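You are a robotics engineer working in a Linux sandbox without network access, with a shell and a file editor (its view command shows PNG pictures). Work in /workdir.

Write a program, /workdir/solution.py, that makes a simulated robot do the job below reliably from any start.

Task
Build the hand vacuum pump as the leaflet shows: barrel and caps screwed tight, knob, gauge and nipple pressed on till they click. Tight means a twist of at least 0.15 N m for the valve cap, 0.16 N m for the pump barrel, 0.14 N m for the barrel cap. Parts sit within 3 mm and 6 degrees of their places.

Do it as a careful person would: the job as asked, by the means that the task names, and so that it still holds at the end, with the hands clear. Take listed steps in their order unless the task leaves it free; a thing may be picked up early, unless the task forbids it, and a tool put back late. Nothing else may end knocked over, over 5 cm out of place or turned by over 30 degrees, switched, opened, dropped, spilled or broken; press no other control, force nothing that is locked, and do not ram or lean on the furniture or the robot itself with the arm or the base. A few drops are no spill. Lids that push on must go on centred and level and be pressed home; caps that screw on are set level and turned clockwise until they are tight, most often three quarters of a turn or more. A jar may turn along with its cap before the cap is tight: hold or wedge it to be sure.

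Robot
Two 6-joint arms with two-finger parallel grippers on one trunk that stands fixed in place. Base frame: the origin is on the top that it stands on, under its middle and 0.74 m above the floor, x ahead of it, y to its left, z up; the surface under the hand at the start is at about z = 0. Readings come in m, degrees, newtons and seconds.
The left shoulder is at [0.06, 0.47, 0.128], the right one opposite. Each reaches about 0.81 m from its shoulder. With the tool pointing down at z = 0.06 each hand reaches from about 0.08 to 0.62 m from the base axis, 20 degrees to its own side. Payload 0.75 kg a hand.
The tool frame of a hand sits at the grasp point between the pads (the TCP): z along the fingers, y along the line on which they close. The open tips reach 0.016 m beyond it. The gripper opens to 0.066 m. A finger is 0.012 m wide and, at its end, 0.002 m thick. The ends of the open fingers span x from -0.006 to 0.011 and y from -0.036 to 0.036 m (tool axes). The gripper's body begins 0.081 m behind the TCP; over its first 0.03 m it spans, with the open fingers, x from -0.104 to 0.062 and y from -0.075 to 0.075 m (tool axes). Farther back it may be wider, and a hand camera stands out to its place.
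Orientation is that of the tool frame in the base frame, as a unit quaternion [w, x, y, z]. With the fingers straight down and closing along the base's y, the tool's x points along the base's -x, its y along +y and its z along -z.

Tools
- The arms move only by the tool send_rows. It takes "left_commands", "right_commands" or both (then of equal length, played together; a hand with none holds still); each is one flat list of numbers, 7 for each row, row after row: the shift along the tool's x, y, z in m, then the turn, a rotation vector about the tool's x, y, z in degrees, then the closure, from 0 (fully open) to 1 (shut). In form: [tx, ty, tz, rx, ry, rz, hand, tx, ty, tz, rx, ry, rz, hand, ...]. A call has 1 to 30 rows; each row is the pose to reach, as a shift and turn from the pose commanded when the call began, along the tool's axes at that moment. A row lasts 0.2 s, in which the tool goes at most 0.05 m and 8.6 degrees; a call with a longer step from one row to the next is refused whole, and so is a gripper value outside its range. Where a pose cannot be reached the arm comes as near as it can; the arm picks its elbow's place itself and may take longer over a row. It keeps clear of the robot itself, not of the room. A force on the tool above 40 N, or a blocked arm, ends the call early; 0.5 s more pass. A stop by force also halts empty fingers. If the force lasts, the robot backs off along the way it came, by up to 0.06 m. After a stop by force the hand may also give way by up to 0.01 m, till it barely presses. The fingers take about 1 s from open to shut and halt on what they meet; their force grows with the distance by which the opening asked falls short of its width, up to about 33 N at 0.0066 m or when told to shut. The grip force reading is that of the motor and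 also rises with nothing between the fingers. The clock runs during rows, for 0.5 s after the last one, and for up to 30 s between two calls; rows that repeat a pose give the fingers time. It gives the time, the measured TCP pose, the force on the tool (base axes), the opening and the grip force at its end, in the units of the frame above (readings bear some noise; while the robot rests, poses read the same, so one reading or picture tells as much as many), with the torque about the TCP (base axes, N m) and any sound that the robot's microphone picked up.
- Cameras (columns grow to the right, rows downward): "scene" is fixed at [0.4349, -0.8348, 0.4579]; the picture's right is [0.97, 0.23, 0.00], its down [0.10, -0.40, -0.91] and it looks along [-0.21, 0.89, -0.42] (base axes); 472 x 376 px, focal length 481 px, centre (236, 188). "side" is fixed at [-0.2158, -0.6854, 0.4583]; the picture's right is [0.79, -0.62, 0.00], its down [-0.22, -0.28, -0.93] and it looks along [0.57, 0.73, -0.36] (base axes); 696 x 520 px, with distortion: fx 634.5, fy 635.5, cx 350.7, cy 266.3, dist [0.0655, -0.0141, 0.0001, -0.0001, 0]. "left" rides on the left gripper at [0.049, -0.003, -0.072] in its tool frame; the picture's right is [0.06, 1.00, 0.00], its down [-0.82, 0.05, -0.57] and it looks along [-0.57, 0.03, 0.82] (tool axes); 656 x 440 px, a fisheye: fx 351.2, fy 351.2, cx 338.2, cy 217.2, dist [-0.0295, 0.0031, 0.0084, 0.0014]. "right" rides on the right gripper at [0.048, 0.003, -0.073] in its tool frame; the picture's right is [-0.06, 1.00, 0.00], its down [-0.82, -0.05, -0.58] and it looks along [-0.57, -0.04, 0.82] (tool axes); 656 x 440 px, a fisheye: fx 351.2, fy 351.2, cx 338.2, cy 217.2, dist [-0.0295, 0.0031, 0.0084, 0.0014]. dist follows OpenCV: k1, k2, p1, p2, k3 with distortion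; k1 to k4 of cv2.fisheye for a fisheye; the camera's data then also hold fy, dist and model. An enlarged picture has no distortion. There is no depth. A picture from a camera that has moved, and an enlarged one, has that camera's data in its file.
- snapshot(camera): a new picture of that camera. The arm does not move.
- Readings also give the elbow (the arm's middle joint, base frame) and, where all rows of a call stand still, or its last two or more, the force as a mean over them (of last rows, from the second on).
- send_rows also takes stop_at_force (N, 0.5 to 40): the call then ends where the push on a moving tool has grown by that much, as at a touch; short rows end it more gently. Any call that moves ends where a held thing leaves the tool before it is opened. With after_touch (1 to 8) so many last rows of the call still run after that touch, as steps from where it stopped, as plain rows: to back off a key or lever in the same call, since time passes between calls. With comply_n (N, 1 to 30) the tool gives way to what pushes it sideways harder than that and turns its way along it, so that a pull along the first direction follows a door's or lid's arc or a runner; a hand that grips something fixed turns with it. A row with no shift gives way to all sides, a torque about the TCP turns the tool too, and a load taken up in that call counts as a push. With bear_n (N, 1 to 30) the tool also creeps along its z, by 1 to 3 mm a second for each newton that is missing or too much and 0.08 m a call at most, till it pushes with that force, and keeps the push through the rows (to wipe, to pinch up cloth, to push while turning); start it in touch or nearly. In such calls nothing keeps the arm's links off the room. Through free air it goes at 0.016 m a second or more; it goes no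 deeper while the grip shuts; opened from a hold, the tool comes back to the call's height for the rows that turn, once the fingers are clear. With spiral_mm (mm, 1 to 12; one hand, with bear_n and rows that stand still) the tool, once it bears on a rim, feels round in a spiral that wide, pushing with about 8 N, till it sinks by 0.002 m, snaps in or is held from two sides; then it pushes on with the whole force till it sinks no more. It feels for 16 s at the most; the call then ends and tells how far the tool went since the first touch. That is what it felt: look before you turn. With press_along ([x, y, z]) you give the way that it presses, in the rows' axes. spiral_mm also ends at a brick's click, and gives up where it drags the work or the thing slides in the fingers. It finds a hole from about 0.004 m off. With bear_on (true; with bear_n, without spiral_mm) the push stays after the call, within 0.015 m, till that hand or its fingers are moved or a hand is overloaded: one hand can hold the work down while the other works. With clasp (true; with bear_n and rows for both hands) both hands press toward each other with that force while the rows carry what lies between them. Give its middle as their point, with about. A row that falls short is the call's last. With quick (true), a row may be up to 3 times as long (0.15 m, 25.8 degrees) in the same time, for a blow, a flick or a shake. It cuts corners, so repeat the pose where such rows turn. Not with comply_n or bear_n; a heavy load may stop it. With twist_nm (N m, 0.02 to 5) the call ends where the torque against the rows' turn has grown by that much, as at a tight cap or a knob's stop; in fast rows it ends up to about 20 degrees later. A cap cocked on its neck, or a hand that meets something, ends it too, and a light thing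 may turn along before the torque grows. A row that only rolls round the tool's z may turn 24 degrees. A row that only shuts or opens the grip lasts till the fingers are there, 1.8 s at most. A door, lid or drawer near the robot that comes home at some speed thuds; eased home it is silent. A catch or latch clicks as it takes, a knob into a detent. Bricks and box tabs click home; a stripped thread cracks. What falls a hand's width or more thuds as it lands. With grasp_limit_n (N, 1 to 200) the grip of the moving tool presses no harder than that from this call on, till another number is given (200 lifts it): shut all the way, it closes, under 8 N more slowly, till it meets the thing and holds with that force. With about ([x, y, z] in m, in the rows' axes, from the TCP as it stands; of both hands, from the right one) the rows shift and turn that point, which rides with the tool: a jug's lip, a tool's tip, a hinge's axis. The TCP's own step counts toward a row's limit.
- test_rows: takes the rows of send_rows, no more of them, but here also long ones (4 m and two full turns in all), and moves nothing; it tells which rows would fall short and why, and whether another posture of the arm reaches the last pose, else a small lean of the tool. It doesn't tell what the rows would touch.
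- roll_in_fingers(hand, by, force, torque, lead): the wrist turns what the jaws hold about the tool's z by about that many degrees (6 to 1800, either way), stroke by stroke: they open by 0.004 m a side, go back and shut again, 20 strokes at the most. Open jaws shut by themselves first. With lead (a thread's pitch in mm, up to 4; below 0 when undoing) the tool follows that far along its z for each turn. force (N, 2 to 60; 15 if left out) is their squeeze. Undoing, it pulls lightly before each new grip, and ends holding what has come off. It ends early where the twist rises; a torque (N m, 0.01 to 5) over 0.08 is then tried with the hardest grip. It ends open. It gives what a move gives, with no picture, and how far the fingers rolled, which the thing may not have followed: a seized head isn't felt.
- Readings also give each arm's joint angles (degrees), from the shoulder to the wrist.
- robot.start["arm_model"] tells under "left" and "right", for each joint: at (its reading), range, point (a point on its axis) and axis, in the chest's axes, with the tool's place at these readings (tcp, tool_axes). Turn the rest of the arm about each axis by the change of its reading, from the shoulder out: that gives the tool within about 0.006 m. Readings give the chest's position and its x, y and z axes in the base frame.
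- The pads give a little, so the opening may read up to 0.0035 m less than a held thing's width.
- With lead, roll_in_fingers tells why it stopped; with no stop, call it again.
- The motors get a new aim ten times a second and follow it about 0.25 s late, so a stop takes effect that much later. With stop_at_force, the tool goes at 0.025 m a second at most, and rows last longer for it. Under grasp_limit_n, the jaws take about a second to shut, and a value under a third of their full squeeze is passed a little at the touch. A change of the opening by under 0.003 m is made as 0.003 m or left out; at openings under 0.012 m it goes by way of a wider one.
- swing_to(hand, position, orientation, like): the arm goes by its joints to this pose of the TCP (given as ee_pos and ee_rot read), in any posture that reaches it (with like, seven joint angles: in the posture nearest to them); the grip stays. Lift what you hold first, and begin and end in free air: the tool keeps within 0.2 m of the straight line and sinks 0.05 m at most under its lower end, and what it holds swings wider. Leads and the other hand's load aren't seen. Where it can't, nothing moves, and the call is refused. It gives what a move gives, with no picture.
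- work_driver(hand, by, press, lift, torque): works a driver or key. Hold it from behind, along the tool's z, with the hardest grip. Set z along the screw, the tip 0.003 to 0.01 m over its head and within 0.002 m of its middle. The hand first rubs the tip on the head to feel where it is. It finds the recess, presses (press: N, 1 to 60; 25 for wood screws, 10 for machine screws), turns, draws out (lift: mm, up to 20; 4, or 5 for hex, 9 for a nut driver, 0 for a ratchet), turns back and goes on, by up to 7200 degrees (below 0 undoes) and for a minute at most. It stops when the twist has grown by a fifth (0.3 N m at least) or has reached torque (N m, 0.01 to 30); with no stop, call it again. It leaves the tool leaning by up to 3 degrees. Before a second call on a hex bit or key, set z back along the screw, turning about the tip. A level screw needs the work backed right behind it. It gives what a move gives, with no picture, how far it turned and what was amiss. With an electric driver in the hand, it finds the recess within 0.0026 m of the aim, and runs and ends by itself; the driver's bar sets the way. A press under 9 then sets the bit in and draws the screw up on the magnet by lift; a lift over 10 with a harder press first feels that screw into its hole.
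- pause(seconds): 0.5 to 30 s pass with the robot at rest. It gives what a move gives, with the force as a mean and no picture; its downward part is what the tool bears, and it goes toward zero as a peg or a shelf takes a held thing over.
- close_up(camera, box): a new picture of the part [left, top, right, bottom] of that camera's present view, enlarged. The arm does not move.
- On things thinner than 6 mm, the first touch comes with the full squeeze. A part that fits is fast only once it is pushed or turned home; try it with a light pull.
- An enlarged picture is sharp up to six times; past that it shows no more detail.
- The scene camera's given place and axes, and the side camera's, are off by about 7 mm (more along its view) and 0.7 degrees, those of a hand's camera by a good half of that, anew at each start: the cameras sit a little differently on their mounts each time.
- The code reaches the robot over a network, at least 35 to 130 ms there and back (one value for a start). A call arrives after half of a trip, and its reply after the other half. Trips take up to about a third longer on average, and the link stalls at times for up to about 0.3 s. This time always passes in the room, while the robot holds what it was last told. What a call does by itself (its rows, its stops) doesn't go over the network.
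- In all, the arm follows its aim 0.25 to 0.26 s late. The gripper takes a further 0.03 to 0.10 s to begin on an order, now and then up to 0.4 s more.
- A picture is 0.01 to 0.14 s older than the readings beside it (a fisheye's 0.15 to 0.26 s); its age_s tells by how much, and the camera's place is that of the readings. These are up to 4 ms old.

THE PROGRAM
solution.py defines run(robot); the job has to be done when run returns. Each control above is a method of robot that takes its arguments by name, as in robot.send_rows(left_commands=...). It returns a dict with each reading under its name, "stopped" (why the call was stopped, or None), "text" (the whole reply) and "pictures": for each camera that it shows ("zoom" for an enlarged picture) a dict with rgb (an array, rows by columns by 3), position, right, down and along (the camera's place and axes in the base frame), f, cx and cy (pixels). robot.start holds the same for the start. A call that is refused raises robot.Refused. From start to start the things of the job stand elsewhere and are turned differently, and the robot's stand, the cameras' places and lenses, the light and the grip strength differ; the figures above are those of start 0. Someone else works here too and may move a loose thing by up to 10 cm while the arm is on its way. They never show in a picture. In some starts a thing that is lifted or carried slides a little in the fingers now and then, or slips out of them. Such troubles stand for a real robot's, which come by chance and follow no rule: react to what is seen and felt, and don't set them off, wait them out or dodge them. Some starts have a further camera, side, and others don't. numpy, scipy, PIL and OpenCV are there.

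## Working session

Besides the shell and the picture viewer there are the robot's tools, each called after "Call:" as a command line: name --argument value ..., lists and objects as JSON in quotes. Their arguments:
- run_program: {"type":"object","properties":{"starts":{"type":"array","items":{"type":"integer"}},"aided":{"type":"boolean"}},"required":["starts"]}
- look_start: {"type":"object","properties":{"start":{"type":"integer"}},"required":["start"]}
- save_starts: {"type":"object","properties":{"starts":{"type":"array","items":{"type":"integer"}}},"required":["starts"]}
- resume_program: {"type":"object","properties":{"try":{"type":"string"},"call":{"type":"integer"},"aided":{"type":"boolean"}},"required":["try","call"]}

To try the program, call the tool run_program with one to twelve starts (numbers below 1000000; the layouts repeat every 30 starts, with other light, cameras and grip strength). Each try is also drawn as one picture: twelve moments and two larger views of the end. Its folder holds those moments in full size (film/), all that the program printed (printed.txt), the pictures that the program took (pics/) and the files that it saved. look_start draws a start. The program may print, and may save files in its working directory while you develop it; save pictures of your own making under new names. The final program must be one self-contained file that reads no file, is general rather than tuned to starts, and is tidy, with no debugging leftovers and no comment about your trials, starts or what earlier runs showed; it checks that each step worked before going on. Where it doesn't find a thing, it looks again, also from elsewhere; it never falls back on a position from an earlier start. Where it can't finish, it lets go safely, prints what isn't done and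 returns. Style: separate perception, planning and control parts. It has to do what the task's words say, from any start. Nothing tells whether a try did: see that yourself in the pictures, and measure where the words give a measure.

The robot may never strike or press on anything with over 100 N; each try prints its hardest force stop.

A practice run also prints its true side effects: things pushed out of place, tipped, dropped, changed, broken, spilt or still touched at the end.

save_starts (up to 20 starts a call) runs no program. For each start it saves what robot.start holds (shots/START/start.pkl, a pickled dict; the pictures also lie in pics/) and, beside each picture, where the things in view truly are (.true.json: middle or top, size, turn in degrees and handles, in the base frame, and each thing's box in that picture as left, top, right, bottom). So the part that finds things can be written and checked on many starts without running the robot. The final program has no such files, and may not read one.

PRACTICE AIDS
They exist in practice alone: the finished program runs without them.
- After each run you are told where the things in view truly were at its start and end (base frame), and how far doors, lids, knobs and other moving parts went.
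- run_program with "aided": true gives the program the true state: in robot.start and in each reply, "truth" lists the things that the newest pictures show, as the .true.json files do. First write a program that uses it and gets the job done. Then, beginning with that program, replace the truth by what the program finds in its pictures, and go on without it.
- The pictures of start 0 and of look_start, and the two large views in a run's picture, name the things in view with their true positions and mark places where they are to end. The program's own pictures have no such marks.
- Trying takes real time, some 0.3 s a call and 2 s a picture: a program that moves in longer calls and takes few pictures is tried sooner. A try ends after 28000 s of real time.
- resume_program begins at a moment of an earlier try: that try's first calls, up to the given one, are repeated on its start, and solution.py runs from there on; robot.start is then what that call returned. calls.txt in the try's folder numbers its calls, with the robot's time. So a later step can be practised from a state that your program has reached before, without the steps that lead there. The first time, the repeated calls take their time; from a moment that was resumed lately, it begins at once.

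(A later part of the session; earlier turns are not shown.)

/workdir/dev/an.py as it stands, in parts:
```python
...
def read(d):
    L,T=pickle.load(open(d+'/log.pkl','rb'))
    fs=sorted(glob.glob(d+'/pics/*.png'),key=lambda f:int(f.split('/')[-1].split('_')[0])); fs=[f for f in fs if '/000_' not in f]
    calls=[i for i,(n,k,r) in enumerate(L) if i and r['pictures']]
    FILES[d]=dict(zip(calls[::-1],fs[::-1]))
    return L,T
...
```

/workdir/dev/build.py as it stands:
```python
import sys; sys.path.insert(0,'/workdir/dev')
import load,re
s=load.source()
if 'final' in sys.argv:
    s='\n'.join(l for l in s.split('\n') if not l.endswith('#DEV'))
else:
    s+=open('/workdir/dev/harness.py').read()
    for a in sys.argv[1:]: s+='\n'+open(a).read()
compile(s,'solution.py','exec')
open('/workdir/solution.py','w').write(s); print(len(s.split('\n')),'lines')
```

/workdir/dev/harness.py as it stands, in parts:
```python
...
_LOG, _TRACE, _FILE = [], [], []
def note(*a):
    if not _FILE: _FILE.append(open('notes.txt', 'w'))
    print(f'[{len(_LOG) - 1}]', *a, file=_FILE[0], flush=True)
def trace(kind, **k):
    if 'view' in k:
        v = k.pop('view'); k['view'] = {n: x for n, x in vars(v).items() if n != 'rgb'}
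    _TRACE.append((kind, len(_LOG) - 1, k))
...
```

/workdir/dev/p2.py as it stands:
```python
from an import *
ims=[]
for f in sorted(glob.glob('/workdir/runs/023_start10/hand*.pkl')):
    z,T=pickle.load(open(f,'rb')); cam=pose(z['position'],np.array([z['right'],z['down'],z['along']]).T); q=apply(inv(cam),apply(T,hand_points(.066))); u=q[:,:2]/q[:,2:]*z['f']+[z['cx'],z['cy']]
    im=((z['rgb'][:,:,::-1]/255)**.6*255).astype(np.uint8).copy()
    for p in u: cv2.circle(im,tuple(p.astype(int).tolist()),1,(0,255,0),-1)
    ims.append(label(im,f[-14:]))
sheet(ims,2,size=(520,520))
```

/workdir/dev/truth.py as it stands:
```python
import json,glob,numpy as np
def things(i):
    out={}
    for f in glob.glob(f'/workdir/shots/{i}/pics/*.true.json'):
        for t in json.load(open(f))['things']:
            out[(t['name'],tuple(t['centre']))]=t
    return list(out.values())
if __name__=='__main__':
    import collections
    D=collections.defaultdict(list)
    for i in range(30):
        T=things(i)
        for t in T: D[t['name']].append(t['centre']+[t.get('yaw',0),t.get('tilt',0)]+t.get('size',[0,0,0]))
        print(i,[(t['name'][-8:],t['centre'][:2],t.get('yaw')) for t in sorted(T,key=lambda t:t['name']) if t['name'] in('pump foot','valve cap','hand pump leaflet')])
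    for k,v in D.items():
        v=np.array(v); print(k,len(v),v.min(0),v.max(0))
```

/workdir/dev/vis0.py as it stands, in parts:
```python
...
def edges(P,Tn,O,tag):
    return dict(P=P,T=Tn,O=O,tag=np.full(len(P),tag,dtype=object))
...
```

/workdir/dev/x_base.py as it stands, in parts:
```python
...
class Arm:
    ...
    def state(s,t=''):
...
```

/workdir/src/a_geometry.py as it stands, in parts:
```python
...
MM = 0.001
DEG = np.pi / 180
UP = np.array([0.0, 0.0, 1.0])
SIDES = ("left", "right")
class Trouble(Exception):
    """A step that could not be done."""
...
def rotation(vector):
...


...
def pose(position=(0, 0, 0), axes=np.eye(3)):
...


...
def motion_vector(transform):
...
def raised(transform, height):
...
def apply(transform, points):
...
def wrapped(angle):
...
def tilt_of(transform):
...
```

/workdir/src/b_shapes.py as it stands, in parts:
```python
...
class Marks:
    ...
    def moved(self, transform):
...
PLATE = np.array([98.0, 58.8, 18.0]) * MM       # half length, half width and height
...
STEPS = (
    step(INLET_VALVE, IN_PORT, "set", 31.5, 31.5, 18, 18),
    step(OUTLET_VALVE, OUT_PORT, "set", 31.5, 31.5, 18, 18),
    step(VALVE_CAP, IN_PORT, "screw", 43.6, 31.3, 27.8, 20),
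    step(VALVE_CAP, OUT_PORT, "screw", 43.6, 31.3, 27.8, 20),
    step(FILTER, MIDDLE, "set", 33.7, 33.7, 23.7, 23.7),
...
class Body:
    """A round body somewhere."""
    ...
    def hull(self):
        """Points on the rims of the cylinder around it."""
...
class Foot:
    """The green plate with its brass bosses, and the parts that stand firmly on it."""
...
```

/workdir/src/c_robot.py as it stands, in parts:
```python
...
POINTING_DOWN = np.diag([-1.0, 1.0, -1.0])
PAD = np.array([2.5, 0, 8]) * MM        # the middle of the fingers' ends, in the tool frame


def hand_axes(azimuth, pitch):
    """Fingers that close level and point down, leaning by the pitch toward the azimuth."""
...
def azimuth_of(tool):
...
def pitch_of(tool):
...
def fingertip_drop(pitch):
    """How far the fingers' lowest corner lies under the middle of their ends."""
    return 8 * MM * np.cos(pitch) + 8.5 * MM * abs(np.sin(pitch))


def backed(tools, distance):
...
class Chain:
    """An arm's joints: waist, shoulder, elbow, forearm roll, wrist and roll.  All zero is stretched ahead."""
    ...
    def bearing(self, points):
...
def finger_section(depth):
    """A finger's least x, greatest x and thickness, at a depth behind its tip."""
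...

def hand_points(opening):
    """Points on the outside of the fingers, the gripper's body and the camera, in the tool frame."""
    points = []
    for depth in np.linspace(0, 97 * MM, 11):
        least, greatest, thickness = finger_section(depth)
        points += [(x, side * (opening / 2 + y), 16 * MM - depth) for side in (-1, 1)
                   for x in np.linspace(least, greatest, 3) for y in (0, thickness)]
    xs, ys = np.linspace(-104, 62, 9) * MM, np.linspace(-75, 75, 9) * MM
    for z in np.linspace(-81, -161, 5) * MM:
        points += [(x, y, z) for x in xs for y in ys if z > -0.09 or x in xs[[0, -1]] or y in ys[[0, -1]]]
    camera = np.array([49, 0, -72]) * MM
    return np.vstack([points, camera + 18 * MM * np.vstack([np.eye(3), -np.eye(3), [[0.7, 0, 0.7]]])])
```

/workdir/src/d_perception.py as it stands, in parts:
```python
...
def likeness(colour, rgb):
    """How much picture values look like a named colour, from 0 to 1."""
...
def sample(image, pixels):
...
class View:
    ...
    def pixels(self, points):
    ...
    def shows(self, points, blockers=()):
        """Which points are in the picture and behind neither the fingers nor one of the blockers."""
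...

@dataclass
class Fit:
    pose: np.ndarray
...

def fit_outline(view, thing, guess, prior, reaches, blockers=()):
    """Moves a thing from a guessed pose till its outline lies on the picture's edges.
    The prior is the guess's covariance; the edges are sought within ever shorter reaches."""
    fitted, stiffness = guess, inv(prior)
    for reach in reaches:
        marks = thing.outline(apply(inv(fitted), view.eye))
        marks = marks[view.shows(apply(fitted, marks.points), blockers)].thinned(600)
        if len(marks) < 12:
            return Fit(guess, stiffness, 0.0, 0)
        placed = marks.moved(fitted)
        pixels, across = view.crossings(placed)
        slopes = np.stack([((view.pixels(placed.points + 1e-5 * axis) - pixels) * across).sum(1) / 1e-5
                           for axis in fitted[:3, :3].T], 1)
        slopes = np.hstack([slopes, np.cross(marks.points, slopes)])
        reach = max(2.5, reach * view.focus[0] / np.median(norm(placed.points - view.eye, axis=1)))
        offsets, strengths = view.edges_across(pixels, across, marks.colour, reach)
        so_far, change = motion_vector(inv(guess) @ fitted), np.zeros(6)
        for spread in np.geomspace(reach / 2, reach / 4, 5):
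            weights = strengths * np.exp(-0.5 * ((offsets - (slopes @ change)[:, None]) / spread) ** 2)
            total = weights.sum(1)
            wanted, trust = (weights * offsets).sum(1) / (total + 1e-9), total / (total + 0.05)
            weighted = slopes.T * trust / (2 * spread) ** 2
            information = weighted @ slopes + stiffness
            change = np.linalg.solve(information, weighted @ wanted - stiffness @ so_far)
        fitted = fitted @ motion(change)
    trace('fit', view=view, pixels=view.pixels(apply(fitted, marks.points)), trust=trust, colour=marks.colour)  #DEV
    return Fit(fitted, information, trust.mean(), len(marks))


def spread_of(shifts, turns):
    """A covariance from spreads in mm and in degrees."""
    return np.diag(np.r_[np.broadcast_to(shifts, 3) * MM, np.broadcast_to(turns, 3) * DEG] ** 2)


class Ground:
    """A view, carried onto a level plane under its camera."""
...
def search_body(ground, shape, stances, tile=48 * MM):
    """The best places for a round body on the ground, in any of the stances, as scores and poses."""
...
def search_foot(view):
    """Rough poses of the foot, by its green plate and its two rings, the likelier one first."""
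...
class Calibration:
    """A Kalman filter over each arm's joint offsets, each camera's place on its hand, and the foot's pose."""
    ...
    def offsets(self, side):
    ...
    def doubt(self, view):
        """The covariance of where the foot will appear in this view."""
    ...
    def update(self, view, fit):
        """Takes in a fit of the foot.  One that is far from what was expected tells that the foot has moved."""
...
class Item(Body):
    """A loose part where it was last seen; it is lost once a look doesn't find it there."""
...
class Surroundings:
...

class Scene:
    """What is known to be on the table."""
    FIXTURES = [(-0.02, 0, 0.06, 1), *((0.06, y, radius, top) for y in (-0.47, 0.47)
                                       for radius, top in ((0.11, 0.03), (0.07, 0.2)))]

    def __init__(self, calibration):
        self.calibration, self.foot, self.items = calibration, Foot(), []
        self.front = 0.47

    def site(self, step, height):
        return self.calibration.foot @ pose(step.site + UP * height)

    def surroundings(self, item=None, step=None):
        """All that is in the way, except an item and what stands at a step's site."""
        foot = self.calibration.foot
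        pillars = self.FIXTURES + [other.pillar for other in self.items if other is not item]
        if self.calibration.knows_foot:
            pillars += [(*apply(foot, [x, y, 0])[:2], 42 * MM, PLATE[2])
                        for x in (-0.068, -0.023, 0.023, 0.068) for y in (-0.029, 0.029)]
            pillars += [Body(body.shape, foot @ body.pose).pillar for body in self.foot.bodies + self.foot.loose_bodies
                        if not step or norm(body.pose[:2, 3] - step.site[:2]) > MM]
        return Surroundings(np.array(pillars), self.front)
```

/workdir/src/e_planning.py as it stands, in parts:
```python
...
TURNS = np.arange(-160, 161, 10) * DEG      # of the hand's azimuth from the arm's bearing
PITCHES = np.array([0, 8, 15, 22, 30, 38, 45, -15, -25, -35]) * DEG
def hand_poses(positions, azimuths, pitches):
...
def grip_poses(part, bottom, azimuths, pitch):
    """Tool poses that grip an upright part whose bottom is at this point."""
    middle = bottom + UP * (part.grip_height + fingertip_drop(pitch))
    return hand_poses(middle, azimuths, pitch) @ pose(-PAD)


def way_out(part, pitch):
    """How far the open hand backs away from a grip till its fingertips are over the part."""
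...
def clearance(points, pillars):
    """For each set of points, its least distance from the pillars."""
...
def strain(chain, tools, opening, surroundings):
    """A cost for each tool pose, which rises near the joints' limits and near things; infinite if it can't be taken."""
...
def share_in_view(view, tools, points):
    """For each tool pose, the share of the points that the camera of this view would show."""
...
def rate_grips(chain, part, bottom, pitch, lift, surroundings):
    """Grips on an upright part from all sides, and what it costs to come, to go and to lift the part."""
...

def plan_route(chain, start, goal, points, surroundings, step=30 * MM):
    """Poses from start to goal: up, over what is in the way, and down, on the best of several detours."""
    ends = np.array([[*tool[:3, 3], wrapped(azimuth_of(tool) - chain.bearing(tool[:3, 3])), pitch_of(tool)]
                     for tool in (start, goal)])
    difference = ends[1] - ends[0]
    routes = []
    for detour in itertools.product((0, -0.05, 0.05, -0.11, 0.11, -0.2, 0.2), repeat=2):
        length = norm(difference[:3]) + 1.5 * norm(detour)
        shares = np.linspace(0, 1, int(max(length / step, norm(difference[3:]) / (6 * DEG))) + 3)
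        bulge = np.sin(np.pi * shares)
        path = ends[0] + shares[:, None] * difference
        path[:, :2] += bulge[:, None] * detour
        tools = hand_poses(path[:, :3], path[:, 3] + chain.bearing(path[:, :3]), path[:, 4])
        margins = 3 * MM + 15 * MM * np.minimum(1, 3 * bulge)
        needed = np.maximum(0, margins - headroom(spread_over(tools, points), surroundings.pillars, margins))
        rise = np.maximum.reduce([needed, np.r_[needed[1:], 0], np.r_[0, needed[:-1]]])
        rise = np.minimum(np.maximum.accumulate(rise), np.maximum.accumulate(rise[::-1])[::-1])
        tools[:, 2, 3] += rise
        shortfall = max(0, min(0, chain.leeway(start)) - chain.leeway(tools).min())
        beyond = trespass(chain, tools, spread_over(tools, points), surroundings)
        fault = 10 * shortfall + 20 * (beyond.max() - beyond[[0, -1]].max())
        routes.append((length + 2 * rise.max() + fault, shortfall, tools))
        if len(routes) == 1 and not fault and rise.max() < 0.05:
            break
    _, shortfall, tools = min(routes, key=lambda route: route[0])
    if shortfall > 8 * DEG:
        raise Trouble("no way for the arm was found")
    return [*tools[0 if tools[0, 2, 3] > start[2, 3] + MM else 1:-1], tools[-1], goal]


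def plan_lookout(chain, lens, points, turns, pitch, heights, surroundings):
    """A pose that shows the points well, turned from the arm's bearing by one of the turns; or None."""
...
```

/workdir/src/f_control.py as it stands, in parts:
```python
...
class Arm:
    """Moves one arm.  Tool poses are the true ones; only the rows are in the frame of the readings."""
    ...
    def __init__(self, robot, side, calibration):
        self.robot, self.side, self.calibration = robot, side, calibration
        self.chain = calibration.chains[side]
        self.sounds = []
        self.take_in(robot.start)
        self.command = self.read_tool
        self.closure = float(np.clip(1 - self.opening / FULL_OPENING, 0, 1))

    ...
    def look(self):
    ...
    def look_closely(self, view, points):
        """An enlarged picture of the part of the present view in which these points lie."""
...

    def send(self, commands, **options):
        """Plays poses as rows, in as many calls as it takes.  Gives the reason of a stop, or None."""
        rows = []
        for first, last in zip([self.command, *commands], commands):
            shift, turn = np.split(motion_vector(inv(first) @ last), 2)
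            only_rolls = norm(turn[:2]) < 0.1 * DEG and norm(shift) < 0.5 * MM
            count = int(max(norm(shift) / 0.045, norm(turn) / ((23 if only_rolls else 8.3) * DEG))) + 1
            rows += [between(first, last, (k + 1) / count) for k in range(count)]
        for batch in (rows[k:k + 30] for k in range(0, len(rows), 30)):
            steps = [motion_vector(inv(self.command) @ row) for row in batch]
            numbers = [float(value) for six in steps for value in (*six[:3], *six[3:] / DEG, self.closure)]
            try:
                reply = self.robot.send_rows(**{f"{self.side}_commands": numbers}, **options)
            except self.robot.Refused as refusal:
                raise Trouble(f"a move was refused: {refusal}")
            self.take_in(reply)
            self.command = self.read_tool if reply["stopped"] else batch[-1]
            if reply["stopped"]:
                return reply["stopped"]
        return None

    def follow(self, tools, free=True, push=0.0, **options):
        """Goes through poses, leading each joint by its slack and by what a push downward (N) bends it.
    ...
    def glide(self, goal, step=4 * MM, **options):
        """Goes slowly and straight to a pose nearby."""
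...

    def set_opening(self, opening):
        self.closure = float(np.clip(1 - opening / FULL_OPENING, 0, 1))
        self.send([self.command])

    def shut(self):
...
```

View /workdir/dev/img/a.png

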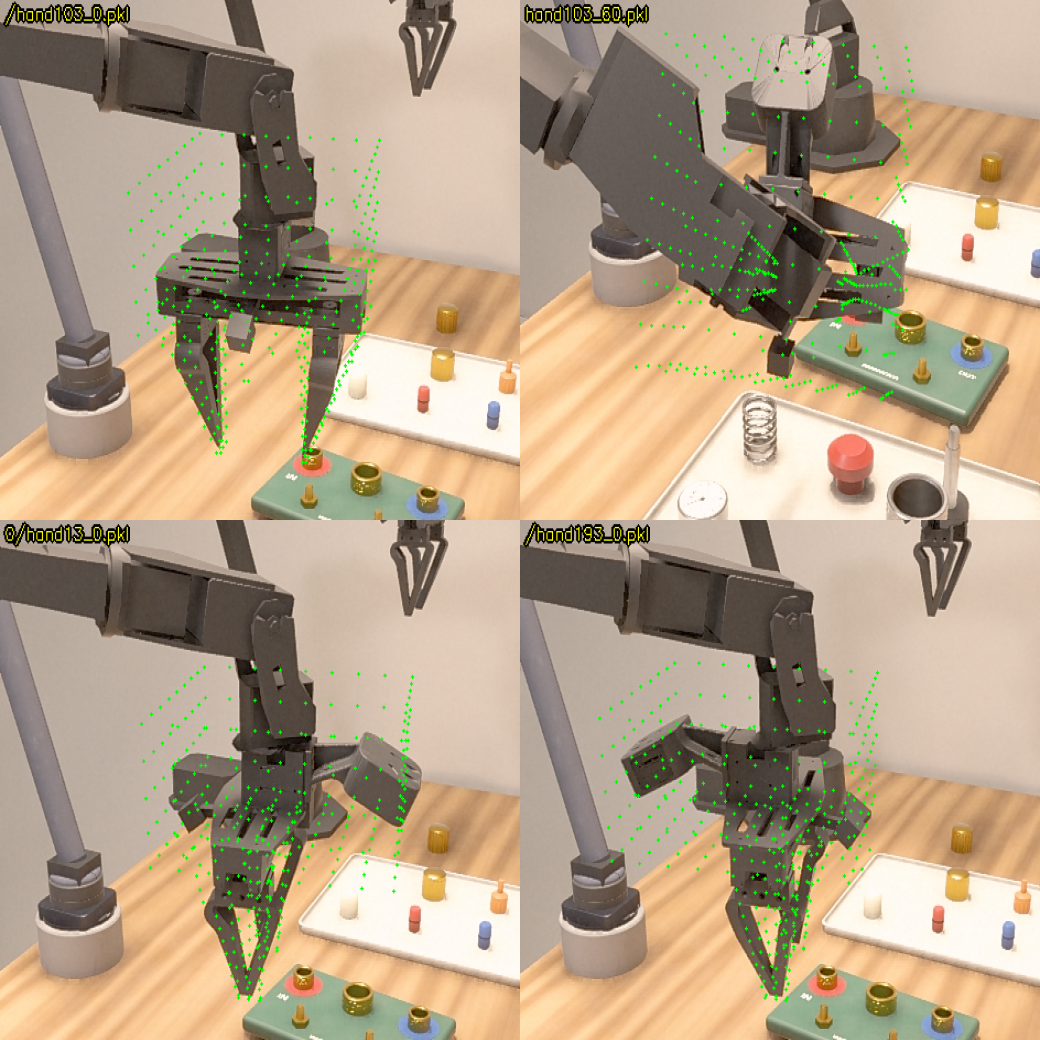

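```bash
cd /workdir; python3 - <<'E'
p='src/c_robot.py'; s=open(p).read()
s=s[:s.index('def hand_points')]+'''@functools.lru_cache(maxsize=64)
def hand_points(opening):
    """Points on the fingers, the rail, the wrist and the cameras' housings, in the tool frame."""
    points = []
    for depth in np.linspace(0, 97 * MM, 11):
        flare, thickness = min(0.25 * depth, 16 * MM), min(finger_section(depth)[2], 40 * MM)
        points += [(x, side * (opening / 2 + y), 16 * MM - depth) for side in (-1, 1)
                   for x in np.linspace(-6 * MM - flare, 11 * MM + flare, 3) for y in (0, thickness)]
    boxes = [((-32, 28), (-75, 75), (-111, -81)), ((-35, 35), (-35, 35), (-220, -111)),
             ((-104, -45), (-25, 25), (-140, -84)), ((35, 62), (-13, 13), (-105, -59))]
    for box in boxes:
        grid = [np.linspace(least, greatest, (greatest - least) // 22 + 2) for least, greatest in box]
        points += [np.array(point) * MM for point in itertools.product(*grid)
                   if any(value in ends for value, ends in zip(point, box))]
    return np.array(points)
'''
open(p,'w').write(s)
E
cd dev; python3 p2.py; export OMP_NUM_THREADS=1; (python3 p1.py $(seq 0 14) > /tmp/o1 &  python3 p1.py $(seq 15 29) > /tmp/o2; wait); cat /tmp/o1 /tmp/o2 | awk -F'|' '{print substr($1,1,3), $11, "|", $12}'
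```

```text
0 r l  0 inf(r15 2.0) | l  0 inf(l-25 3.6) 11s
1 l l 30 2.1 | r-25 1.4 14s
2 r l  0 inf(r-25 1.4) | r-15 1.2 13s
3 l l-25 1.4 | r-15 1.5 15s
4 l l-25 1.5 | r-15 1.2 13s
5 l l-25 1.4 | l 45 2.7(l-15 1.2) 14s
6 l l-25 1.4 | r-15 1.7 15s
7 l l-25 1.5 | r-15 1.3 12s
8 l l 22 1.3 | r-25 1.3 14s
9 l l 38 3.2(r22 1.5) | r-25 1.2 14s
10  l 22 1.6 | r-25 1.3 14s
11  l-25 1.4 | r-15 1.3 12s
12  l-15 1.4 | r-25 1.3 14s
13  l-25 1.6 | r-25 1.1 13s
14  l 30 2.2 | l 45 2.8(l-25 1.1) 13s
15  l 22 1.3 | r-25 1.2 13s
16  l-25 1.5 | r-25 1.3 14s
17  l 45 8.1(r15 1.7) | l  0 inf(l-25 1.6) 14s
18  l 38 2.4 | l  0 inf(l-25 1.2) 15s
19  l-25 1.5 | r-15 1.3 14s
20  l-25 1.4 | r-25 2.8(l-25 1.4) 16s
21  l 38 3.4(r22 1.5) | r-25 1.2 13s
22  l-25 1.7 | r-25 1.3 12s
23  l-25 1.4 | r-25 1.4 14s
24  l-15 1.3 | r-15 1.3 12s
25  l 38 4.0(r-15 1.3) | r-15 1.4 14s
26  l-25 1.5 | r-15 1.3 12s
27  l-25 1.5 | r-15 1.0 14s
28  l  0 inf(r-25 1.4) | r-25 1.1 15s
29  l 30 2.2 | l  0 inf(l-25 1.2) 14s
```

View /workdir/dev/img/a.png

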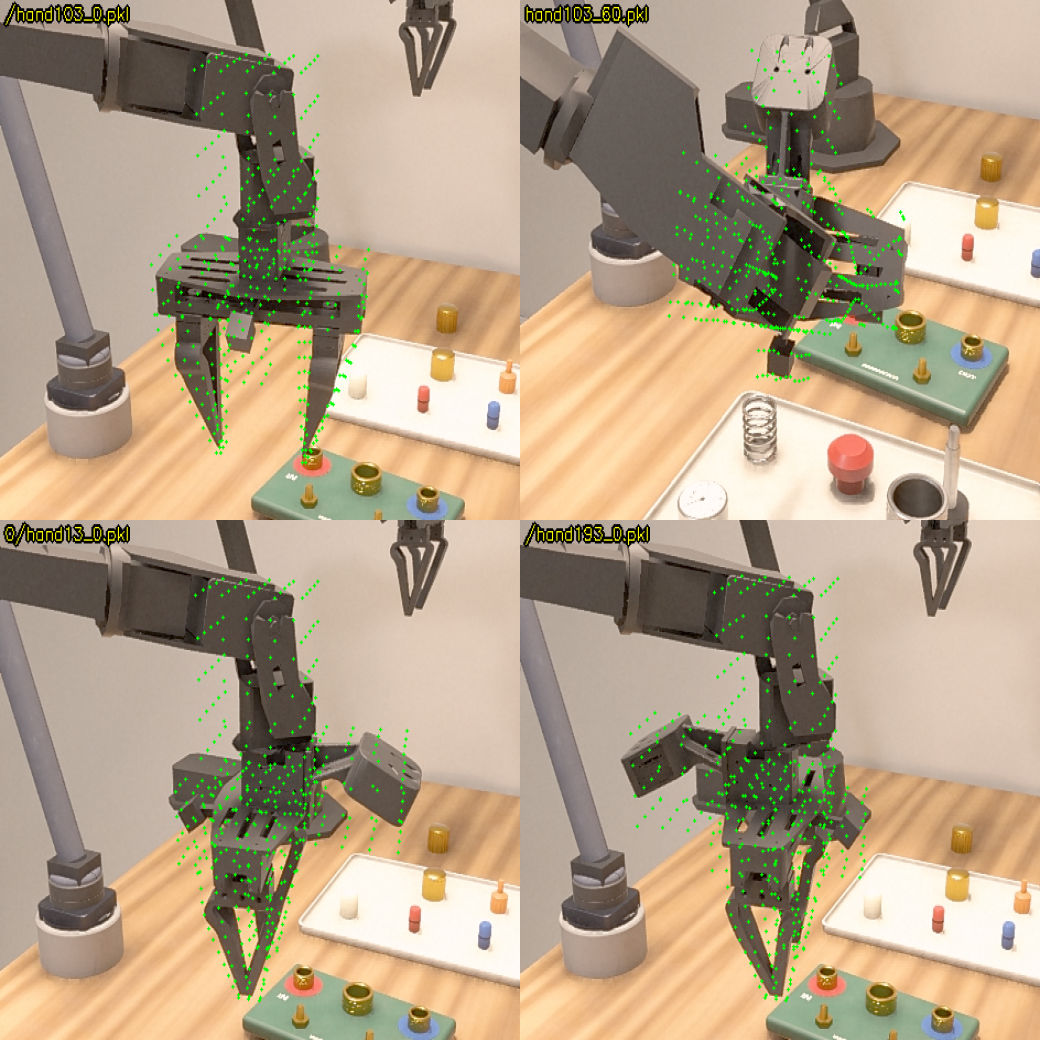

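```bash
cd /workdir; python3 - <<'E'
p='src/c_robot.py'; s=open(p).read()
s=s.replace("((-104, -45), (-25, 25), (-140, -84))","((-116, -50), (-25, 25), (-160, -92))")
s=s.replace("PAD = np.array([2.5, 0, 8]) * MM        # the middle of the fingers' ends, in the tool frame\n","PAD = 8 * MM        # from the TCP to the middle of the fingers' ends, and from there to their tips\n")
s=s.replace("return 8 * MM * np.cos(pitch) + 8.5 * MM * abs(np.sin(pitch))","return PAD * np.cos(pitch) + 7 * MM * abs(np.sin(pitch))")
s=s.replace("@functools.lru_cache(maxsize=64)\ndef hand_points","def hand_points")
s=s.replace('''    return np.array(points)
''','''    return np.array(points)
''').replace("def hand_points(opening):","@functools.lru_cache(maxsize=32)\ndef hand_points(opening):")
open(p,'w').write(s)

p='src/d_perception.py'; s=open(p).read()
s=s.replace('''def fit_outline(view, thing, guess, prior, reaches, blockers=()):
    """Moves a thing from a guessed pose till its outline lies on the picture's edges.
    The prior is the guess's covariance; the edges are sought within ever shorter reaches."""
    fitted, stiffness = guess, inv(prior)
    for reach in reaches:''','''def fit_outline(view, thing, guess, prior, reaches, blockers=(), start=None):
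    """Moves a thing from a guessed pose, or from a better start, till its outline lies on the picture's edges.
    The prior is the guess's covariance; the edges are sought within ever shorter reaches (mm)."""
    fitted, stiffness = guess if start is None else start, inv(prior)
    for reach in np.array(reaches) * MM:''')
s=s.replace('''def spread_of(shifts''','''def resemblance(view, body, blockers=()):
    """How well the picture's colours match those of a body, from 0 to 1."""
    spots = body.shape.spots(apply(inv(body.pose), view.eye)).moved(body.pose)
    spots = spots[view.shows(spots.points, blockers)]
    if not len(spots):
        return 0.0
    rgb = sample(view.rgb, view.pixels(spots.points)[None])[0]
    return min(1, sum(likeness(name, rgb[spots.colour == name]).sum() for name in set(spots.colour)) / len(spots) / 0.8)


def spread_of(shifts''')
s=s[:s.index("class Scene:")]+'''class Scene:
    """What is known to be on the table."""
    FIXTURES = [(-0.02, 0, 0.06, 1), *((0.06, y, radius, top) for y in (-0.47, 0.47)
                                       for radius, top in ((0.11, 0.03), (0.07, 0.2)))]

    def __init__(self, calibration):
        self.calibration, self.foot = calibration, Foot()
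        self.items = []
        self.wanted = [step.part for step in STEPS]     # the parts that should lie about
        self.stands = []                                # level places where parts have stood
        self.front = 0.47

    def site(self, step, height, azimuth=0.0):
        """The pose of a part at a step's site."""
        return pose(apply(self.calibration.foot, step.site + UP * height), rotation(UP * azimuth))

    def bodies(self, item=None, step=None):
        """All round things, except an item and what stands at a step's site."""
        built = [Body(body.shape, self.calibration.foot @ body.pose) for body in self.foot.bodies + self.foot.loose_bodies
                 if not step or norm(body.pose[:2, 3] - step.site[:2]) > MM]
        return [other for other in self.items if other is not item] + built * int(self.calibration.knows_foot)

    def surroundings(self, item=None, step=None):
        plate = [(*apply(self.calibration.foot, [x, y, 0])[:2], 42 * MM, PLATE[2])
                 for x in (-0.068, -0.023, 0.023, 0.068) for y in (-0.029, 0.029) if self.calibration.knows_foot]
        return Surroundings(np.array(self.FIXTURES + plate + [body.pillar for body in self.bodies(item, step)]),
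                            self.front)

    def found(self, part):
        return [item for item in self.items if item.part is part and not item.lost]

    def missing(self):
        return [part for part in dict.fromkeys(self.wanted) if len(self.found(part)) < self.wanted.count(part)]

    def is_taken(self, body):
        """Whether the foot or a part that was found is where this body would be."""
        on_plate = (abs(apply(inv(self.calibration.foot), body.middle)) < PLATE + 5 * MM)[:2].all()
        return on_plate or any(norm(item.middle[:2] - body.middle[:2]) < item.shape.radius + body.shape.radius - 4 * MM
                               for item in self.items if not item.lost)

    def add(self, part, place):
        self.items = [item for item in self.items if not (item.lost and item.part is part)]
        self.items.append(Item(part.shape, place, part))
'''
open(p,'w').write(s)

p='src/e_planning.py'; s=open(p).read()
s=s.replace("hand_poses(middle, azimuths, pitch) @ pose(-PAD)","backed(hand_poses(middle, azimuths, pitch), PAD)")
a=s.index("@dataclass\nclass Transfer"); b=s.index("def plan_route")
s=s[:a]+'''def rate_standing(chain, part, bottom, pitch, surroundings):
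    """The cost and the azimuth of the best grip on a part that stands free."""
    grips, costs = rate_grips(chain, part, bottom, pitch, 25 * MM, surroundings)
    return costs.min(), azimuth_of(grips[costs.argmin()])


def rate_fitting(chain, lens, step, pitch, scene, item):
    """The cost and the azimuth of the best grip at a step's site, where the camera should see much of the foot."""
    lift = step.clear - step.rest + 8 * MM
    grips, costs = rate_grips(chain, step.part, scene.site(step, step.rest)[:3, 3], pitch, lift,
                              scene.surroundings(item, step))
    shares = share_in_view(lens, raised(grips, lift), apply(scene.calibration.foot, Foot.SPREAD))
    costs += 1.5 * (1 - shares) ** 2 + 2 * (shares < 0.15) + (pitch / (35 * DEG)) ** 2
    return costs.min(), azimuth_of(grips[costs.argmin()])


@dataclass
class Transfer:
    """One arm takes a part at one azimuth and gives it at another: at the step's site, or at a stand on the way."""
    cost: float
    side: str
    pitch: float
    take: float
    give: float
    stand: np.ndarray = None


def best_transfer(takes, gives):
    return min((Transfer(takes[way][0] + gives[way][0] + 0.4 * way[1] ** 2, *way, takes[way][1], gives[way][1])
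                for way in takes), key=lambda transfer: transfer.cost)


def free_stands(scene, item):
    pillars = scene.surroundings(item).pillars
    return [stand for stand in scene.stands if clearance(stand[None, None], pillars)[0] > item.shape.radius + 15 * MM]


def plan_transfer(chains, lenses, step, item, scene):
    """The next move of a part toward its site.  If no arm gets it there well, it goes to a stand first."""
    ways, surroundings = list(itertools.product(SIDES, PITCHES)), scene.surroundings(item)

    def standing_at(bottom):
        return {(side, pitch): rate_standing(chains[side], item.part, bottom, pitch, surroundings)
                for side, pitch in ways}

    takes = standing_at(item.pose[:3, 3])
    fits = {(side, pitch): rate_fitting(chains[side], lenses[side], step, pitch, scene, item) for side, pitch in ways}
    best, detour = best_transfer(takes, fits), 1.5
    for stand in free_stands(scene, item) if best.cost > min(fits.values())[0] + detour else ():
        there = standing_at(stand)
        first = best_transfer(takes, there)
        first.cost, first.stand = first.cost + best_transfer(there, fits).cost + detour, stand
        best = min(best, first, key=lambda transfer: transfer.cost)
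    if best.cost == np.inf:
        raise Trouble(f"no arm can bring the {item.part.name} to its place")
    return best


@dataclass
class Screwing:
    """Clockwise strokes from the first azimuth down to the last; the hand comes and goes at the entry."""
    cost: float
    side: str
    pitch: float
    first: float
    last: float
    entry: float


def plan_screwing(chains, step, scene):
    bottom, surroundings, plans = scene.site(step, step.rest)[:3, 3], scene.surroundings(step=step), []
    for side, pitch in itertools.product(SIDES, PITCHES[:4]):
        chain = chains[side]
        grips, entries = rate_grips(chain, step.part, bottom, pitch, 0, surroundings)
        costs = strain(chain, grips, step.part.opening, surroundings)
        for first, last in itertools.combinations(range(len(TURNS))[::-1], 2):
            entry = last + entries[last:first + 1].argmin()
            cost = costs[last:first + 1].max() + entries[entry] + 3 / (TURNS[first] - TURNS[last]) + 4 * pitch
            plans.append(Screwing(cost, side, pitch, *chain.bearing(bottom) + TURNS[[first, last, entry]]))
    best = min(plans, key=lambda plan: plan.cost)
    if best.cost == np.inf:
        raise Trouble(f"no arm can turn the {step.part.name}")
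    return best


'''+s[b:]
open(p,'w').write(s)

p='src/f_control.py'; s=open(p).read()
s=s.replace("        self.sounds = []\n","        self.load = None        # the item in the fingers, with its pose in the tool frame\n        self.sounds = []\n")
s=s.replace('''    def send(self''','''    def examine(self, view, shape, guess, prior, blockers=(), reach=8):
        """Fits a round body near a guessed pose, in the view and then in an enlarged picture.
        Gives the body and how well it matches, from 0 to 1."""
        model = Body(shape, pose())
        rough = fit_outline(view, model, guess, prior, np.geomspace(reach, 1.5, 4), blockers)
        if not rough.length:
            return Body(shape, guess), 0.0
        close = self.look_closely(view, Body(shape, rough.pose).hull())
        fit = fit_outline(close, model, guess, prior, (2, 1.2, 0.7, 0.5), blockers, rough.pose)
        body = Body(shape, fit.pose)
        match = fit.support * resemblance(close, body, blockers)
        trace('examine', view=close, pose=fit.pose, guess=guess, prior=prior, radius=shape.radius, height=shape.height, match=match, support=fit.support)  #DEV
        return body, match

    def send(self''')
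s=s.replace('''    def set_opening(''','''    def approach(self, goal, distance):
        """Goes along the fingers to a pose, in ever shorter steps, each of which mends the error of the last."""
        for left in [distance for distance in np.array([40, 20, 10, 4, 0]) * MM if distance < start_distance]:
            pass

    def press(self, force, seconds=2.0, **options):
        """Bears straight down."""
        down = [float(value) for value in -self.tool[2, :3]]
        self.send([self.command] * int(seconds / 0.2), bear_n=force, press_along=down, **options)
        self.command = self.read_tool
        note('   press', force, options, 'z %.1f' % (self.tool[2, 3] / MM), 'F', self.force, self.sounds)  #DEV

    def relax(self):
        self.glide(raised(self.tool, 0.5 * MM), free=False)

    def set_opening(''')
a=s.index("    def approach("); b=s.index("    def press(")
s=s[:a]+'''    def approach(self, goal):
        """Goes along the fingers to a pose, in ever shorter steps, each of which mends the error of the last."""
        start = self.tool
        for distance in np.array([40, 20, 10, 4, 0]) * MM:
            if distance == 0 or distance < norm((start - goal)[:3, 3]) - 3 * MM:
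                stop = self.glide(backed(goal, distance))
                if stop or norm((self.tool - backed(goal, distance))[:3, 3]) > 7 * MM:
                    self.glide(start, free=False)
                    raise Trouble("the fingers met something")

'''+s[b:]
open(p,'w').write(s)
E
cat > src/g_job.py <<'E'
# ======================================================================================
# The job
# ======================================================================================

GOOD_MATCH = 0.5
STANDING = spread_of((6, 6, 2.5), (0.5, 0.5, 0.01))
IN_THE_FINGERS = spread_of((3, 1.5, 3), (0.5, 4, 0.01))
AT_ITS_SITE = spread_of(3, (4, 4, 0.01))
LEAD = 2 * MM / (360 * DEG)     # of the threads
TIGHT = 0.38                    # N m at the wrist, of which its own friction takes about 0.1


class Builder:
    def __init__(self, robot):
        self.chains = {side: Chain(robot.start, side) for side in SIDES}
        self.calibration = Calibration(self.chains)
        self.scene = Scene(self.calibration)
        self.arms = {side: Arm(robot, side, self.calibration) for side in SIDES}
        self.lenses = {side: self.arms[side].view(robot.start["pictures"][side]) for side in SIDES}
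        self.parked = set()

    # ---- Travel

    def travel(self, arm, goal):
        points = hand_points(arm.opening)
        points = np.vstack([points, arm.load.hull()]) if arm.load else points
        route = plan_route(arm.chain, arm.tool, goal, points, self.scene.surroundings())
        stop = arm.follow(route)
        note('move', arm.side, goal[:3, 3] / MM, 'az %.0f' % (azimuth_of(goal) / DEG), len(route), (arm.tool - goal)[:3, 3] / MM)  #DEV
        if stop or norm((arm.tool - goal)[:3, 3]) > 25 * MM:
            raise Trouble(f"the {arm.side} arm didn't get where it was sent")

    def park(self, arm):
        if arm not in self.parked:
            self.travel(arm, pose((0.28, 0.45 * arm.chain.outward, 0.26), hand_axes(0, 0)))
            self.parked.add(arm)

    def move(self, arm, goal):
        """Takes an arm through free air, with the other one out of its way."""
        for other in self.arms.values():
            if other is not arm:
                self.park(other)
        self.parked.discard(arm)
        self.travel(arm, goal)

    # ---- Looking

    def sweep(self, arm):
        """Views of the arm's half of the table."""
        outward = arm.chain.outward
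        for y in (0.04, 0.15, 0.26, 0.37, 0.48):
            self.move(arm, pose((0.28, y * outward, 0.23), hand_axes(-outward * np.pi / 2, -8 * DEG)))
            yield arm.look()

    def see_foot(self, view, blockers=(), search=True):
        """Updates the calibration from the foot in this view, wherever it stands; tells if it was seen."""
        foot, prior = self.scene.foot, 4 * self.calibration.doubt(view) + spread_of(2, 0.3)
        fits = []
        if self.calibration.knows_foot:
            fits.append(fit_outline(view, foot, self.calibration.foot, prior, (8, 4, 2, 1, 0.5), blockers))
        if search and not any(fit.support > 0.4 for fit in fits):
            note('foot lost', [(round(f.support, 2), f.length) for f in fits])  #DEV
            fits += [fit_outline(view, foot, guess, prior + spread_of((20, 20, 0), (0, 0, 10)),
                                 (20, 12, 8, 4, 2, 1, 0.5), blockers) for guess in search_foot(view)]
        fits = [fit for fit in fits if fit.support > 0.4 and fit.length > 150]
        if fits:
            self.calibration.update(view, max(fits, key=lambda fit: fit.support))
        else: note('FOOT NOT SEEN')  #DEV
        return bool(fits)

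    def find_foot(self):
        if not any(self.see_foot(view) for side in ("right", "left") for view in self.sweep(self.arms[side])):
            raise Trouble("the pump's foot wasn't found")

    def calibrate(self, arm):
        """Looks at the foot with the wrist in several postures."""
        for turn, pitch in ((-135, 0), (-70, -12), (0, 25), (0, -15), (70, 12), (135, 0)):
            tool = plan_lookout(arm.chain, self.lenses[arm.side], apply(self.calibration.foot, Foot.SPREAD),
                                [turn * DEG], pitch * DEG, (0.15, 0.2, 0.25), self.scene.surroundings())
            if tool is not None:
                self.move(arm, tool)
                self.see_foot(arm.look())
            else: note('no lookout', turn, pitch)  #DEV
        c = self.calibration; note('state', arm.side, c.offsets(arm.side) / DEG, c.state[c.MOUNT[arm.side]][:3] / MM, c.state[c.MOUNT[arm.side]][3:] / DEG, 'foot', c.state[24:26] / MM, c.state[26] / DEG)  #DEV

    def spot_parts(self, arm, view):
        """Seeks the missing parts in a view, and looks closely at each likely place."""
        ground = Ground(view, 3 * MM, MM)
        candidates = [(score, part, place) for part in self.scene.missing()
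                      for score, place in search_body(ground, part.shape, [pose()])[:8] if score > 0.38]
        for score, part, place in sorted(candidates, key=lambda candidate: -candidate[0]):
            if part in self.scene.missing() and not self.scene.is_taken(Body(part.shape, place)):
                body, match = arm.examine(view, part.shape, place, STANDING, self.scene.bodies(), reach=4)
                note('candidate', part.name, 'score %.2f match %.2f' % (score, match), body.pose[:3, 3] / MM, nearest_truth(body))  #DEV
                if match > GOOD_MATCH:
                    self.scene.add(part, pose(body.pose[:3, 3]))

    def search(self, arm):
        for view in self.sweep(arm) if self.scene.missing() else ():
            self.spot_parts(arm, view)
            if not self.scene.missing():
                break

    def survey(self):
        self.find_foot()
        for side in ("right", "left"):
            self.calibrate(self.arms[side])
            self.search(self.arms[side])
        self.scene.front = max([item.pose[0, 3] + 0.03 for item in self.scene.items], default=self.scene.front)

    def locate(self, part):
        for side in SIDES * 2:
            if not self.scene.found(part):
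                self.search(self.arms[side])
        if not self.scene.found(part):
            raise Trouble(f"the {part.name} wasn't found")
        return min(self.scene.found(part), key=lambda item: norm(item.middle - self.calibration.foot[:3, 3]))

    def confirm(self, arm, item):
        """Measures anew where an item stands."""
        view = arm.look()
        body, match = arm.examine(view, item.shape, item.pose, STANDING, self.scene.bodies(item))
        note('confirm', item.part.name, 'match %.2f' % match, (body.pose - item.pose)[:3, 3] / MM, body.pose[:3, 3] / MM)  #DEV
        if match < GOOD_MATCH or norm((body.pose - item.pose)[:3, 3]) > 15 * MM:
            item.lost = True
            self.spot_parts(arm, view)
            raise Trouble(f"the {item.part.name} wasn't where it had been")
        item.pose = pose(body.pose[:3, 3])

    def take_bearings(self, arm):
        """Measures where the foot stands and how the load sits in the fingers."""
        load = arm.load
        if arm.opening < load.part.grip_width - 6 * MM:
            arm.load = None
            self.scene.wanted.append(load.part)
            raise Trouble(f"the {load.part.name} slipped out of the fingers")
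        view = arm.look()
        self.see_foot(view, [Body(load.shape, view.tool @ load.pose)])
        body, match = arm.examine(view, load.shape, view.tool @ load.pose, IN_THE_FINGERS, reach=5)
        change = motion_vector(inv(view.tool @ load.pose) @ body.pose); note('in hand', load.part.name, 'match %.2f' % match, change[:3] / MM, change[3:5] / DEG)  #DEV
        if match > GOOD_MATCH:
            load.pose = inv(view.tool) @ body.pose

    # ---- Handling

    def pick(self, arm, item, pitch, azimuth):
        part = item.part

        def grip():
            return grip_poses(part, item.pose[:3, 3], azimuth, pitch)[0]

        arm.set_opening(part.opening)
        self.move(arm, backed(grip(), way_out(part, pitch) + 30 * MM))
        self.confirm(arm, item)
        arm.glide(backed(grip(), way_out(part, pitch) + 8 * MM))
        self.confirm(arm, item)
        arm.approach(grip())
        arm.shut()
        note('gripped', part.name, '%.1f' % (arm.opening / MM))  #DEV
        if not -5 * MM < arm.opening - part.grip_width < 2 * MM:
            item.lost = True
            self.withdraw(arm, part)
            raise Trouble(f"the {part.name} wasn't gripped")
        self.scene.items.remove(item)
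        self.scene.wanted.remove(part)
        self.scene.stands.append(item.pose[:3, 3])
        held = inv(arm.tool) @ pose(item.pose[:3, 3], rotation(UP * azimuth))
        arm.load = Item(part.shape, pose(held[:3, 3] * [1, 0, 1], hand_axes(0, pitch_of(arm.tool)).T), part)
        arm.glide(raised(arm.tool, 25 * MM))

    def withdraw(self, arm, part):
        """Opens the fingers and backs them away from a part."""
        arm.relax()
        arm.set_opening(part.opening)
        arm.load = None
        arm.glide(backed(arm.tool, way_out(part, pitch_of(arm.tool)) + 25 * MM), step=7 * MM)

    def lower(self, arm, bottom, heights):
        """Lowers the load through heights over a pose till something bears it.  Gives the height reached."""
        for height in heights:
            goal = raised(bottom, height) @ inv(arm.load.pose)
            arm.glide(goal, free=False)
            if (arm.tool - goal)[2, 3] > 4 * MM:
                break
        return (arm.tool @ arm.load.pose - bottom)[2, 3]

    def set_down(self, arm, stand, azimuth):
        part, bottom = arm.load.part, pose(stand, rotation(UP * azimuth))
        self.move(arm, backed(raised(bottom, 8 * MM) @ inv(arm.load.pose), 30 * MM))
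        self.take_bearings(arm)
        self.lower(arm, bottom, np.array([12, 5, 0, -4, -8]) * MM)
        self.scene.wanted.append(part)
        self.scene.add(part, pose((arm.tool @ arm.load.pose)[:3, 3]))
        self.withdraw(arm, part)

    def insert(self, arm, step, azimuth):
        """Brings the load to its site and lowers it till it rests there."""
        def aim(height):
            return self.scene.site(step, height, azimuth) @ inv(arm.load.pose)

        def height_now():
            return (arm.tool @ arm.load.pose)[2, 3]

        self.move(arm, backed(aim(step.clear + 8 * MM), 30 * MM))
        self.take_bearings(arm)
        for _ in range(3):
            arm.glide(aim(step.clear + 10 * MM))
            self.take_bearings(arm)
            for height in np.array([5, 2]) * MM:
                arm.glide(aim(step.clear + height))
            heights = [*np.arange(step.clear - 3 * MM, step.rim + 4 * MM, -8 * MM), step.rim + 2 * MM,
                       *np.arange(step.rim - 3 * MM, step.rest, -6 * MM), step.rest - 3 * MM]
            self.lower(arm, self.scene.site(step, 0, azimuth), heights)
            note('lowered', step.part.name, '%.1f' % (height_now() / MM), 'rest', step.rest / MM)  #DEV
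            force = 18 if step.fastening == "push" else 8
            if height_now() > step.rim - 1.7 * MM:
                arm.press(force, 0.4, spiral_mm=4)
            for _ in range(3):
                if step.rest + 1.8 * MM < height_now() < step.rim - 1.7 * MM:
                    arm.press(force)
            note('seated', step.part.name, '%.1f' % (height_now() / MM), 'rest', step.rest / MM)  #DEV
            if height_now() < step.rest + 2 * MM:
                return
            arm.glide(raised(arm.tool, step.clear + 10 * MM - height_now()), free=False)
        raise Trouble(f"the {step.part.name} didn't go into its place")

    def check_site(self, arm, step, height):
        """Measures how far a part sits from its place."""
        view, wanted = arm.look(), self.scene.site(step, height)
        self.see_foot(view, [Body(step.part.shape, wanted)], search=False)
        wanted = self.scene.site(step, height)
        blockers = [body for body in self.scene.bodies() if body.shape is not step.part.shape
                    and (step.fastening in ("set", "push") or norm((body.pose - wanted)[:2, 3]) > MM)]
        body, match = arm.examine(view, step.part.shape, wanted, AT_ITS_SITE, blockers, reach=5)
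        note('CHECK', step.part.name, 'match %.2f' % match, (body.pose - wanted)[:3, 3] / MM, 'tilt %.1f' % (tilt_of(body.pose) / DEG), nearest_truth(body))  #DEV

    def place(self, step):
        while True:
            item = self.locate(step.part)
            transfer = plan_transfer(self.chains, self.lenses, step, item, self.scene)
            note('PLAN', step.part.name, transfer.side, 'cost %.1f pitch %.0f take %.0f give %.0f' % (transfer.cost, transfer.pitch / DEG, transfer.take / DEG, transfer.give / DEG), transfer.stand)  #DEV
            arm = self.arms[transfer.side]
            self.pick(arm, item, transfer.pitch, transfer.take)
            if transfer.stand is None:
                break
            self.set_down(arm, transfer.stand, transfer.give)
        arm.sounds.clear()
        self.insert(arm, step, transfer.give)
        for force in (12, 18, 24, 30) if step.fastening == "click" else ():
            if not any("snap" in sound for sound in arm.sounds):
                arm.press(force)
        self.withdraw(arm, step.part)
        self.check_site(arm, step, step.home if step.fastening == "click" else step.rest)

    def screw(self, step):
        plan = plan_screwing(self.chains, step, self.scene)
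        note('SCREW', plan.side, 'cost %.1f' % plan.cost, np.array([plan.pitch, plan.first, plan.last, plan.entry]) / DEG)  #DEV
        arm, part, turned = self.arms[plan.side], step.part, 0.0

        def grips(first, last, spacing, lead=0.0):
            azimuths = np.linspace(first, last, int(abs(last - first) / spacing) + 2)[1:]
            heights = np.maximum(step.home, step.rest - LEAD * turned - lead * (first - azimuths))
            return list(grip_poses(part, self.scene.site(step, 0)[:3, 3] + heights[:, None] * UP, azimuths, plan.pitch))

        def azimuth_now():
            middle = (plan.first + plan.last) / 2
            return middle + wrapped(azimuth_of(arm.tool) - middle)

        arm.set_opening(part.opening)
        self.move(arm, backed(grips(plan.entry, plan.entry, 1)[0], way_out(part, plan.pitch) + 25 * MM))
        self.see_foot(arm.look())
        arm.approach(grips(plan.entry, plan.entry, 1)[0])
        swing, stroke = (20 * DEG, 10 * DEG) if plan.pitch == 0 else (8 * DEG, 8 * DEG)
        tight = False
        while not tight and turned < 6.5 * 360 * DEG:
            arm.follow(grips(azimuth_now(), plan.first, swing))
            idle = arm.twist  #DEV
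            arm.shut()
            while not tight and azimuth_now() > plan.last + 8 * DEG:
                start = azimuth_now()
                stop = arm.follow(grips(start, plan.last, stroke, LEAD), free=False, twist_nm=0.12)
                turned += start - azimuth_now()
                note('  stroke', '%.0f' % (turned / DEG), 'twist %.2f idle %.2f' % (arm.twist, idle), 'w %.1f' % (arm.opening / MM), (arm.tool - grips(azimuth_now(), azimuth_now(), 1)[0])[:3, 3] / MM, stop)  #DEV
                if not stop:
                    break
                for tool in grips(azimuth_now(), max(plan.last - 4 * DEG, azimuth_now() - 30 * DEG), 3 * DEG):
                    tight = arm.twist > TIGHT
                    if tight:
                        break
                    arm.follow([tool], free=False)
                    note('    tighten %.0f %.2f' % (azimuth_now() / DEG, arm.twist))  #DEV
            arm.set_opening(part.opening)
        arm.follow(grips(azimuth_now(), plan.entry, swing))
        self.withdraw(arm, part)
        self.check_site(arm, step, step.home)
        if not tight:
            raise Trouble(f"the {part.name} didn't get tight")

    def persist(self, action, *arguments, attempts=4):
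        for attempt in range(attempts):
            try:
                return action(*arguments)
            except Trouble as trouble:
                note('TROUBLE', trouble)  #DEV
                if attempt == attempts - 1 or any(arm.load for arm in self.arms.values()):
                    raise

    def build(self, step):
        self.persist(self.place, step)
        foot, body = self.scene.foot, Body(step.part.shape, pose(step.site + UP * step.rest))
        foot.loose_bodies.append(body)
        if step.fastening == "screw":
            self.persist(self.screw, step, attempts=2)
        if step.fastening in ("screw", "click"):
            foot.loose_bodies.remove(body)
            foot.bodies.append(Body(body.shape, pose(step.site + UP * step.home)))


def run(robot):
    builder = Builder(robot)
    builder.survey()
    for step in STEPS:
        builder.build(step)
    for arm in builder.arms.values():
        builder.park(arm)
E
cat >> dev/harness.py <<'E'
def nearest_truth(body):
    for n, k, r in _LOG[::-1]:
        if r.get('truth') and r['pictures']:
            t = min(r['truth'], key=lambda t: norm(np.array(t['centre']) - body.middle))
            return 'TRUE %s %s z %.0f tilt %s' % (t['name'], ((body.middle - t['centre']) / MM).round(), t['foot_top_z'][0] / MM, t.get('tilt'))
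    return ''
E
python3 dev/build.py
```

```text
1632 lines
```

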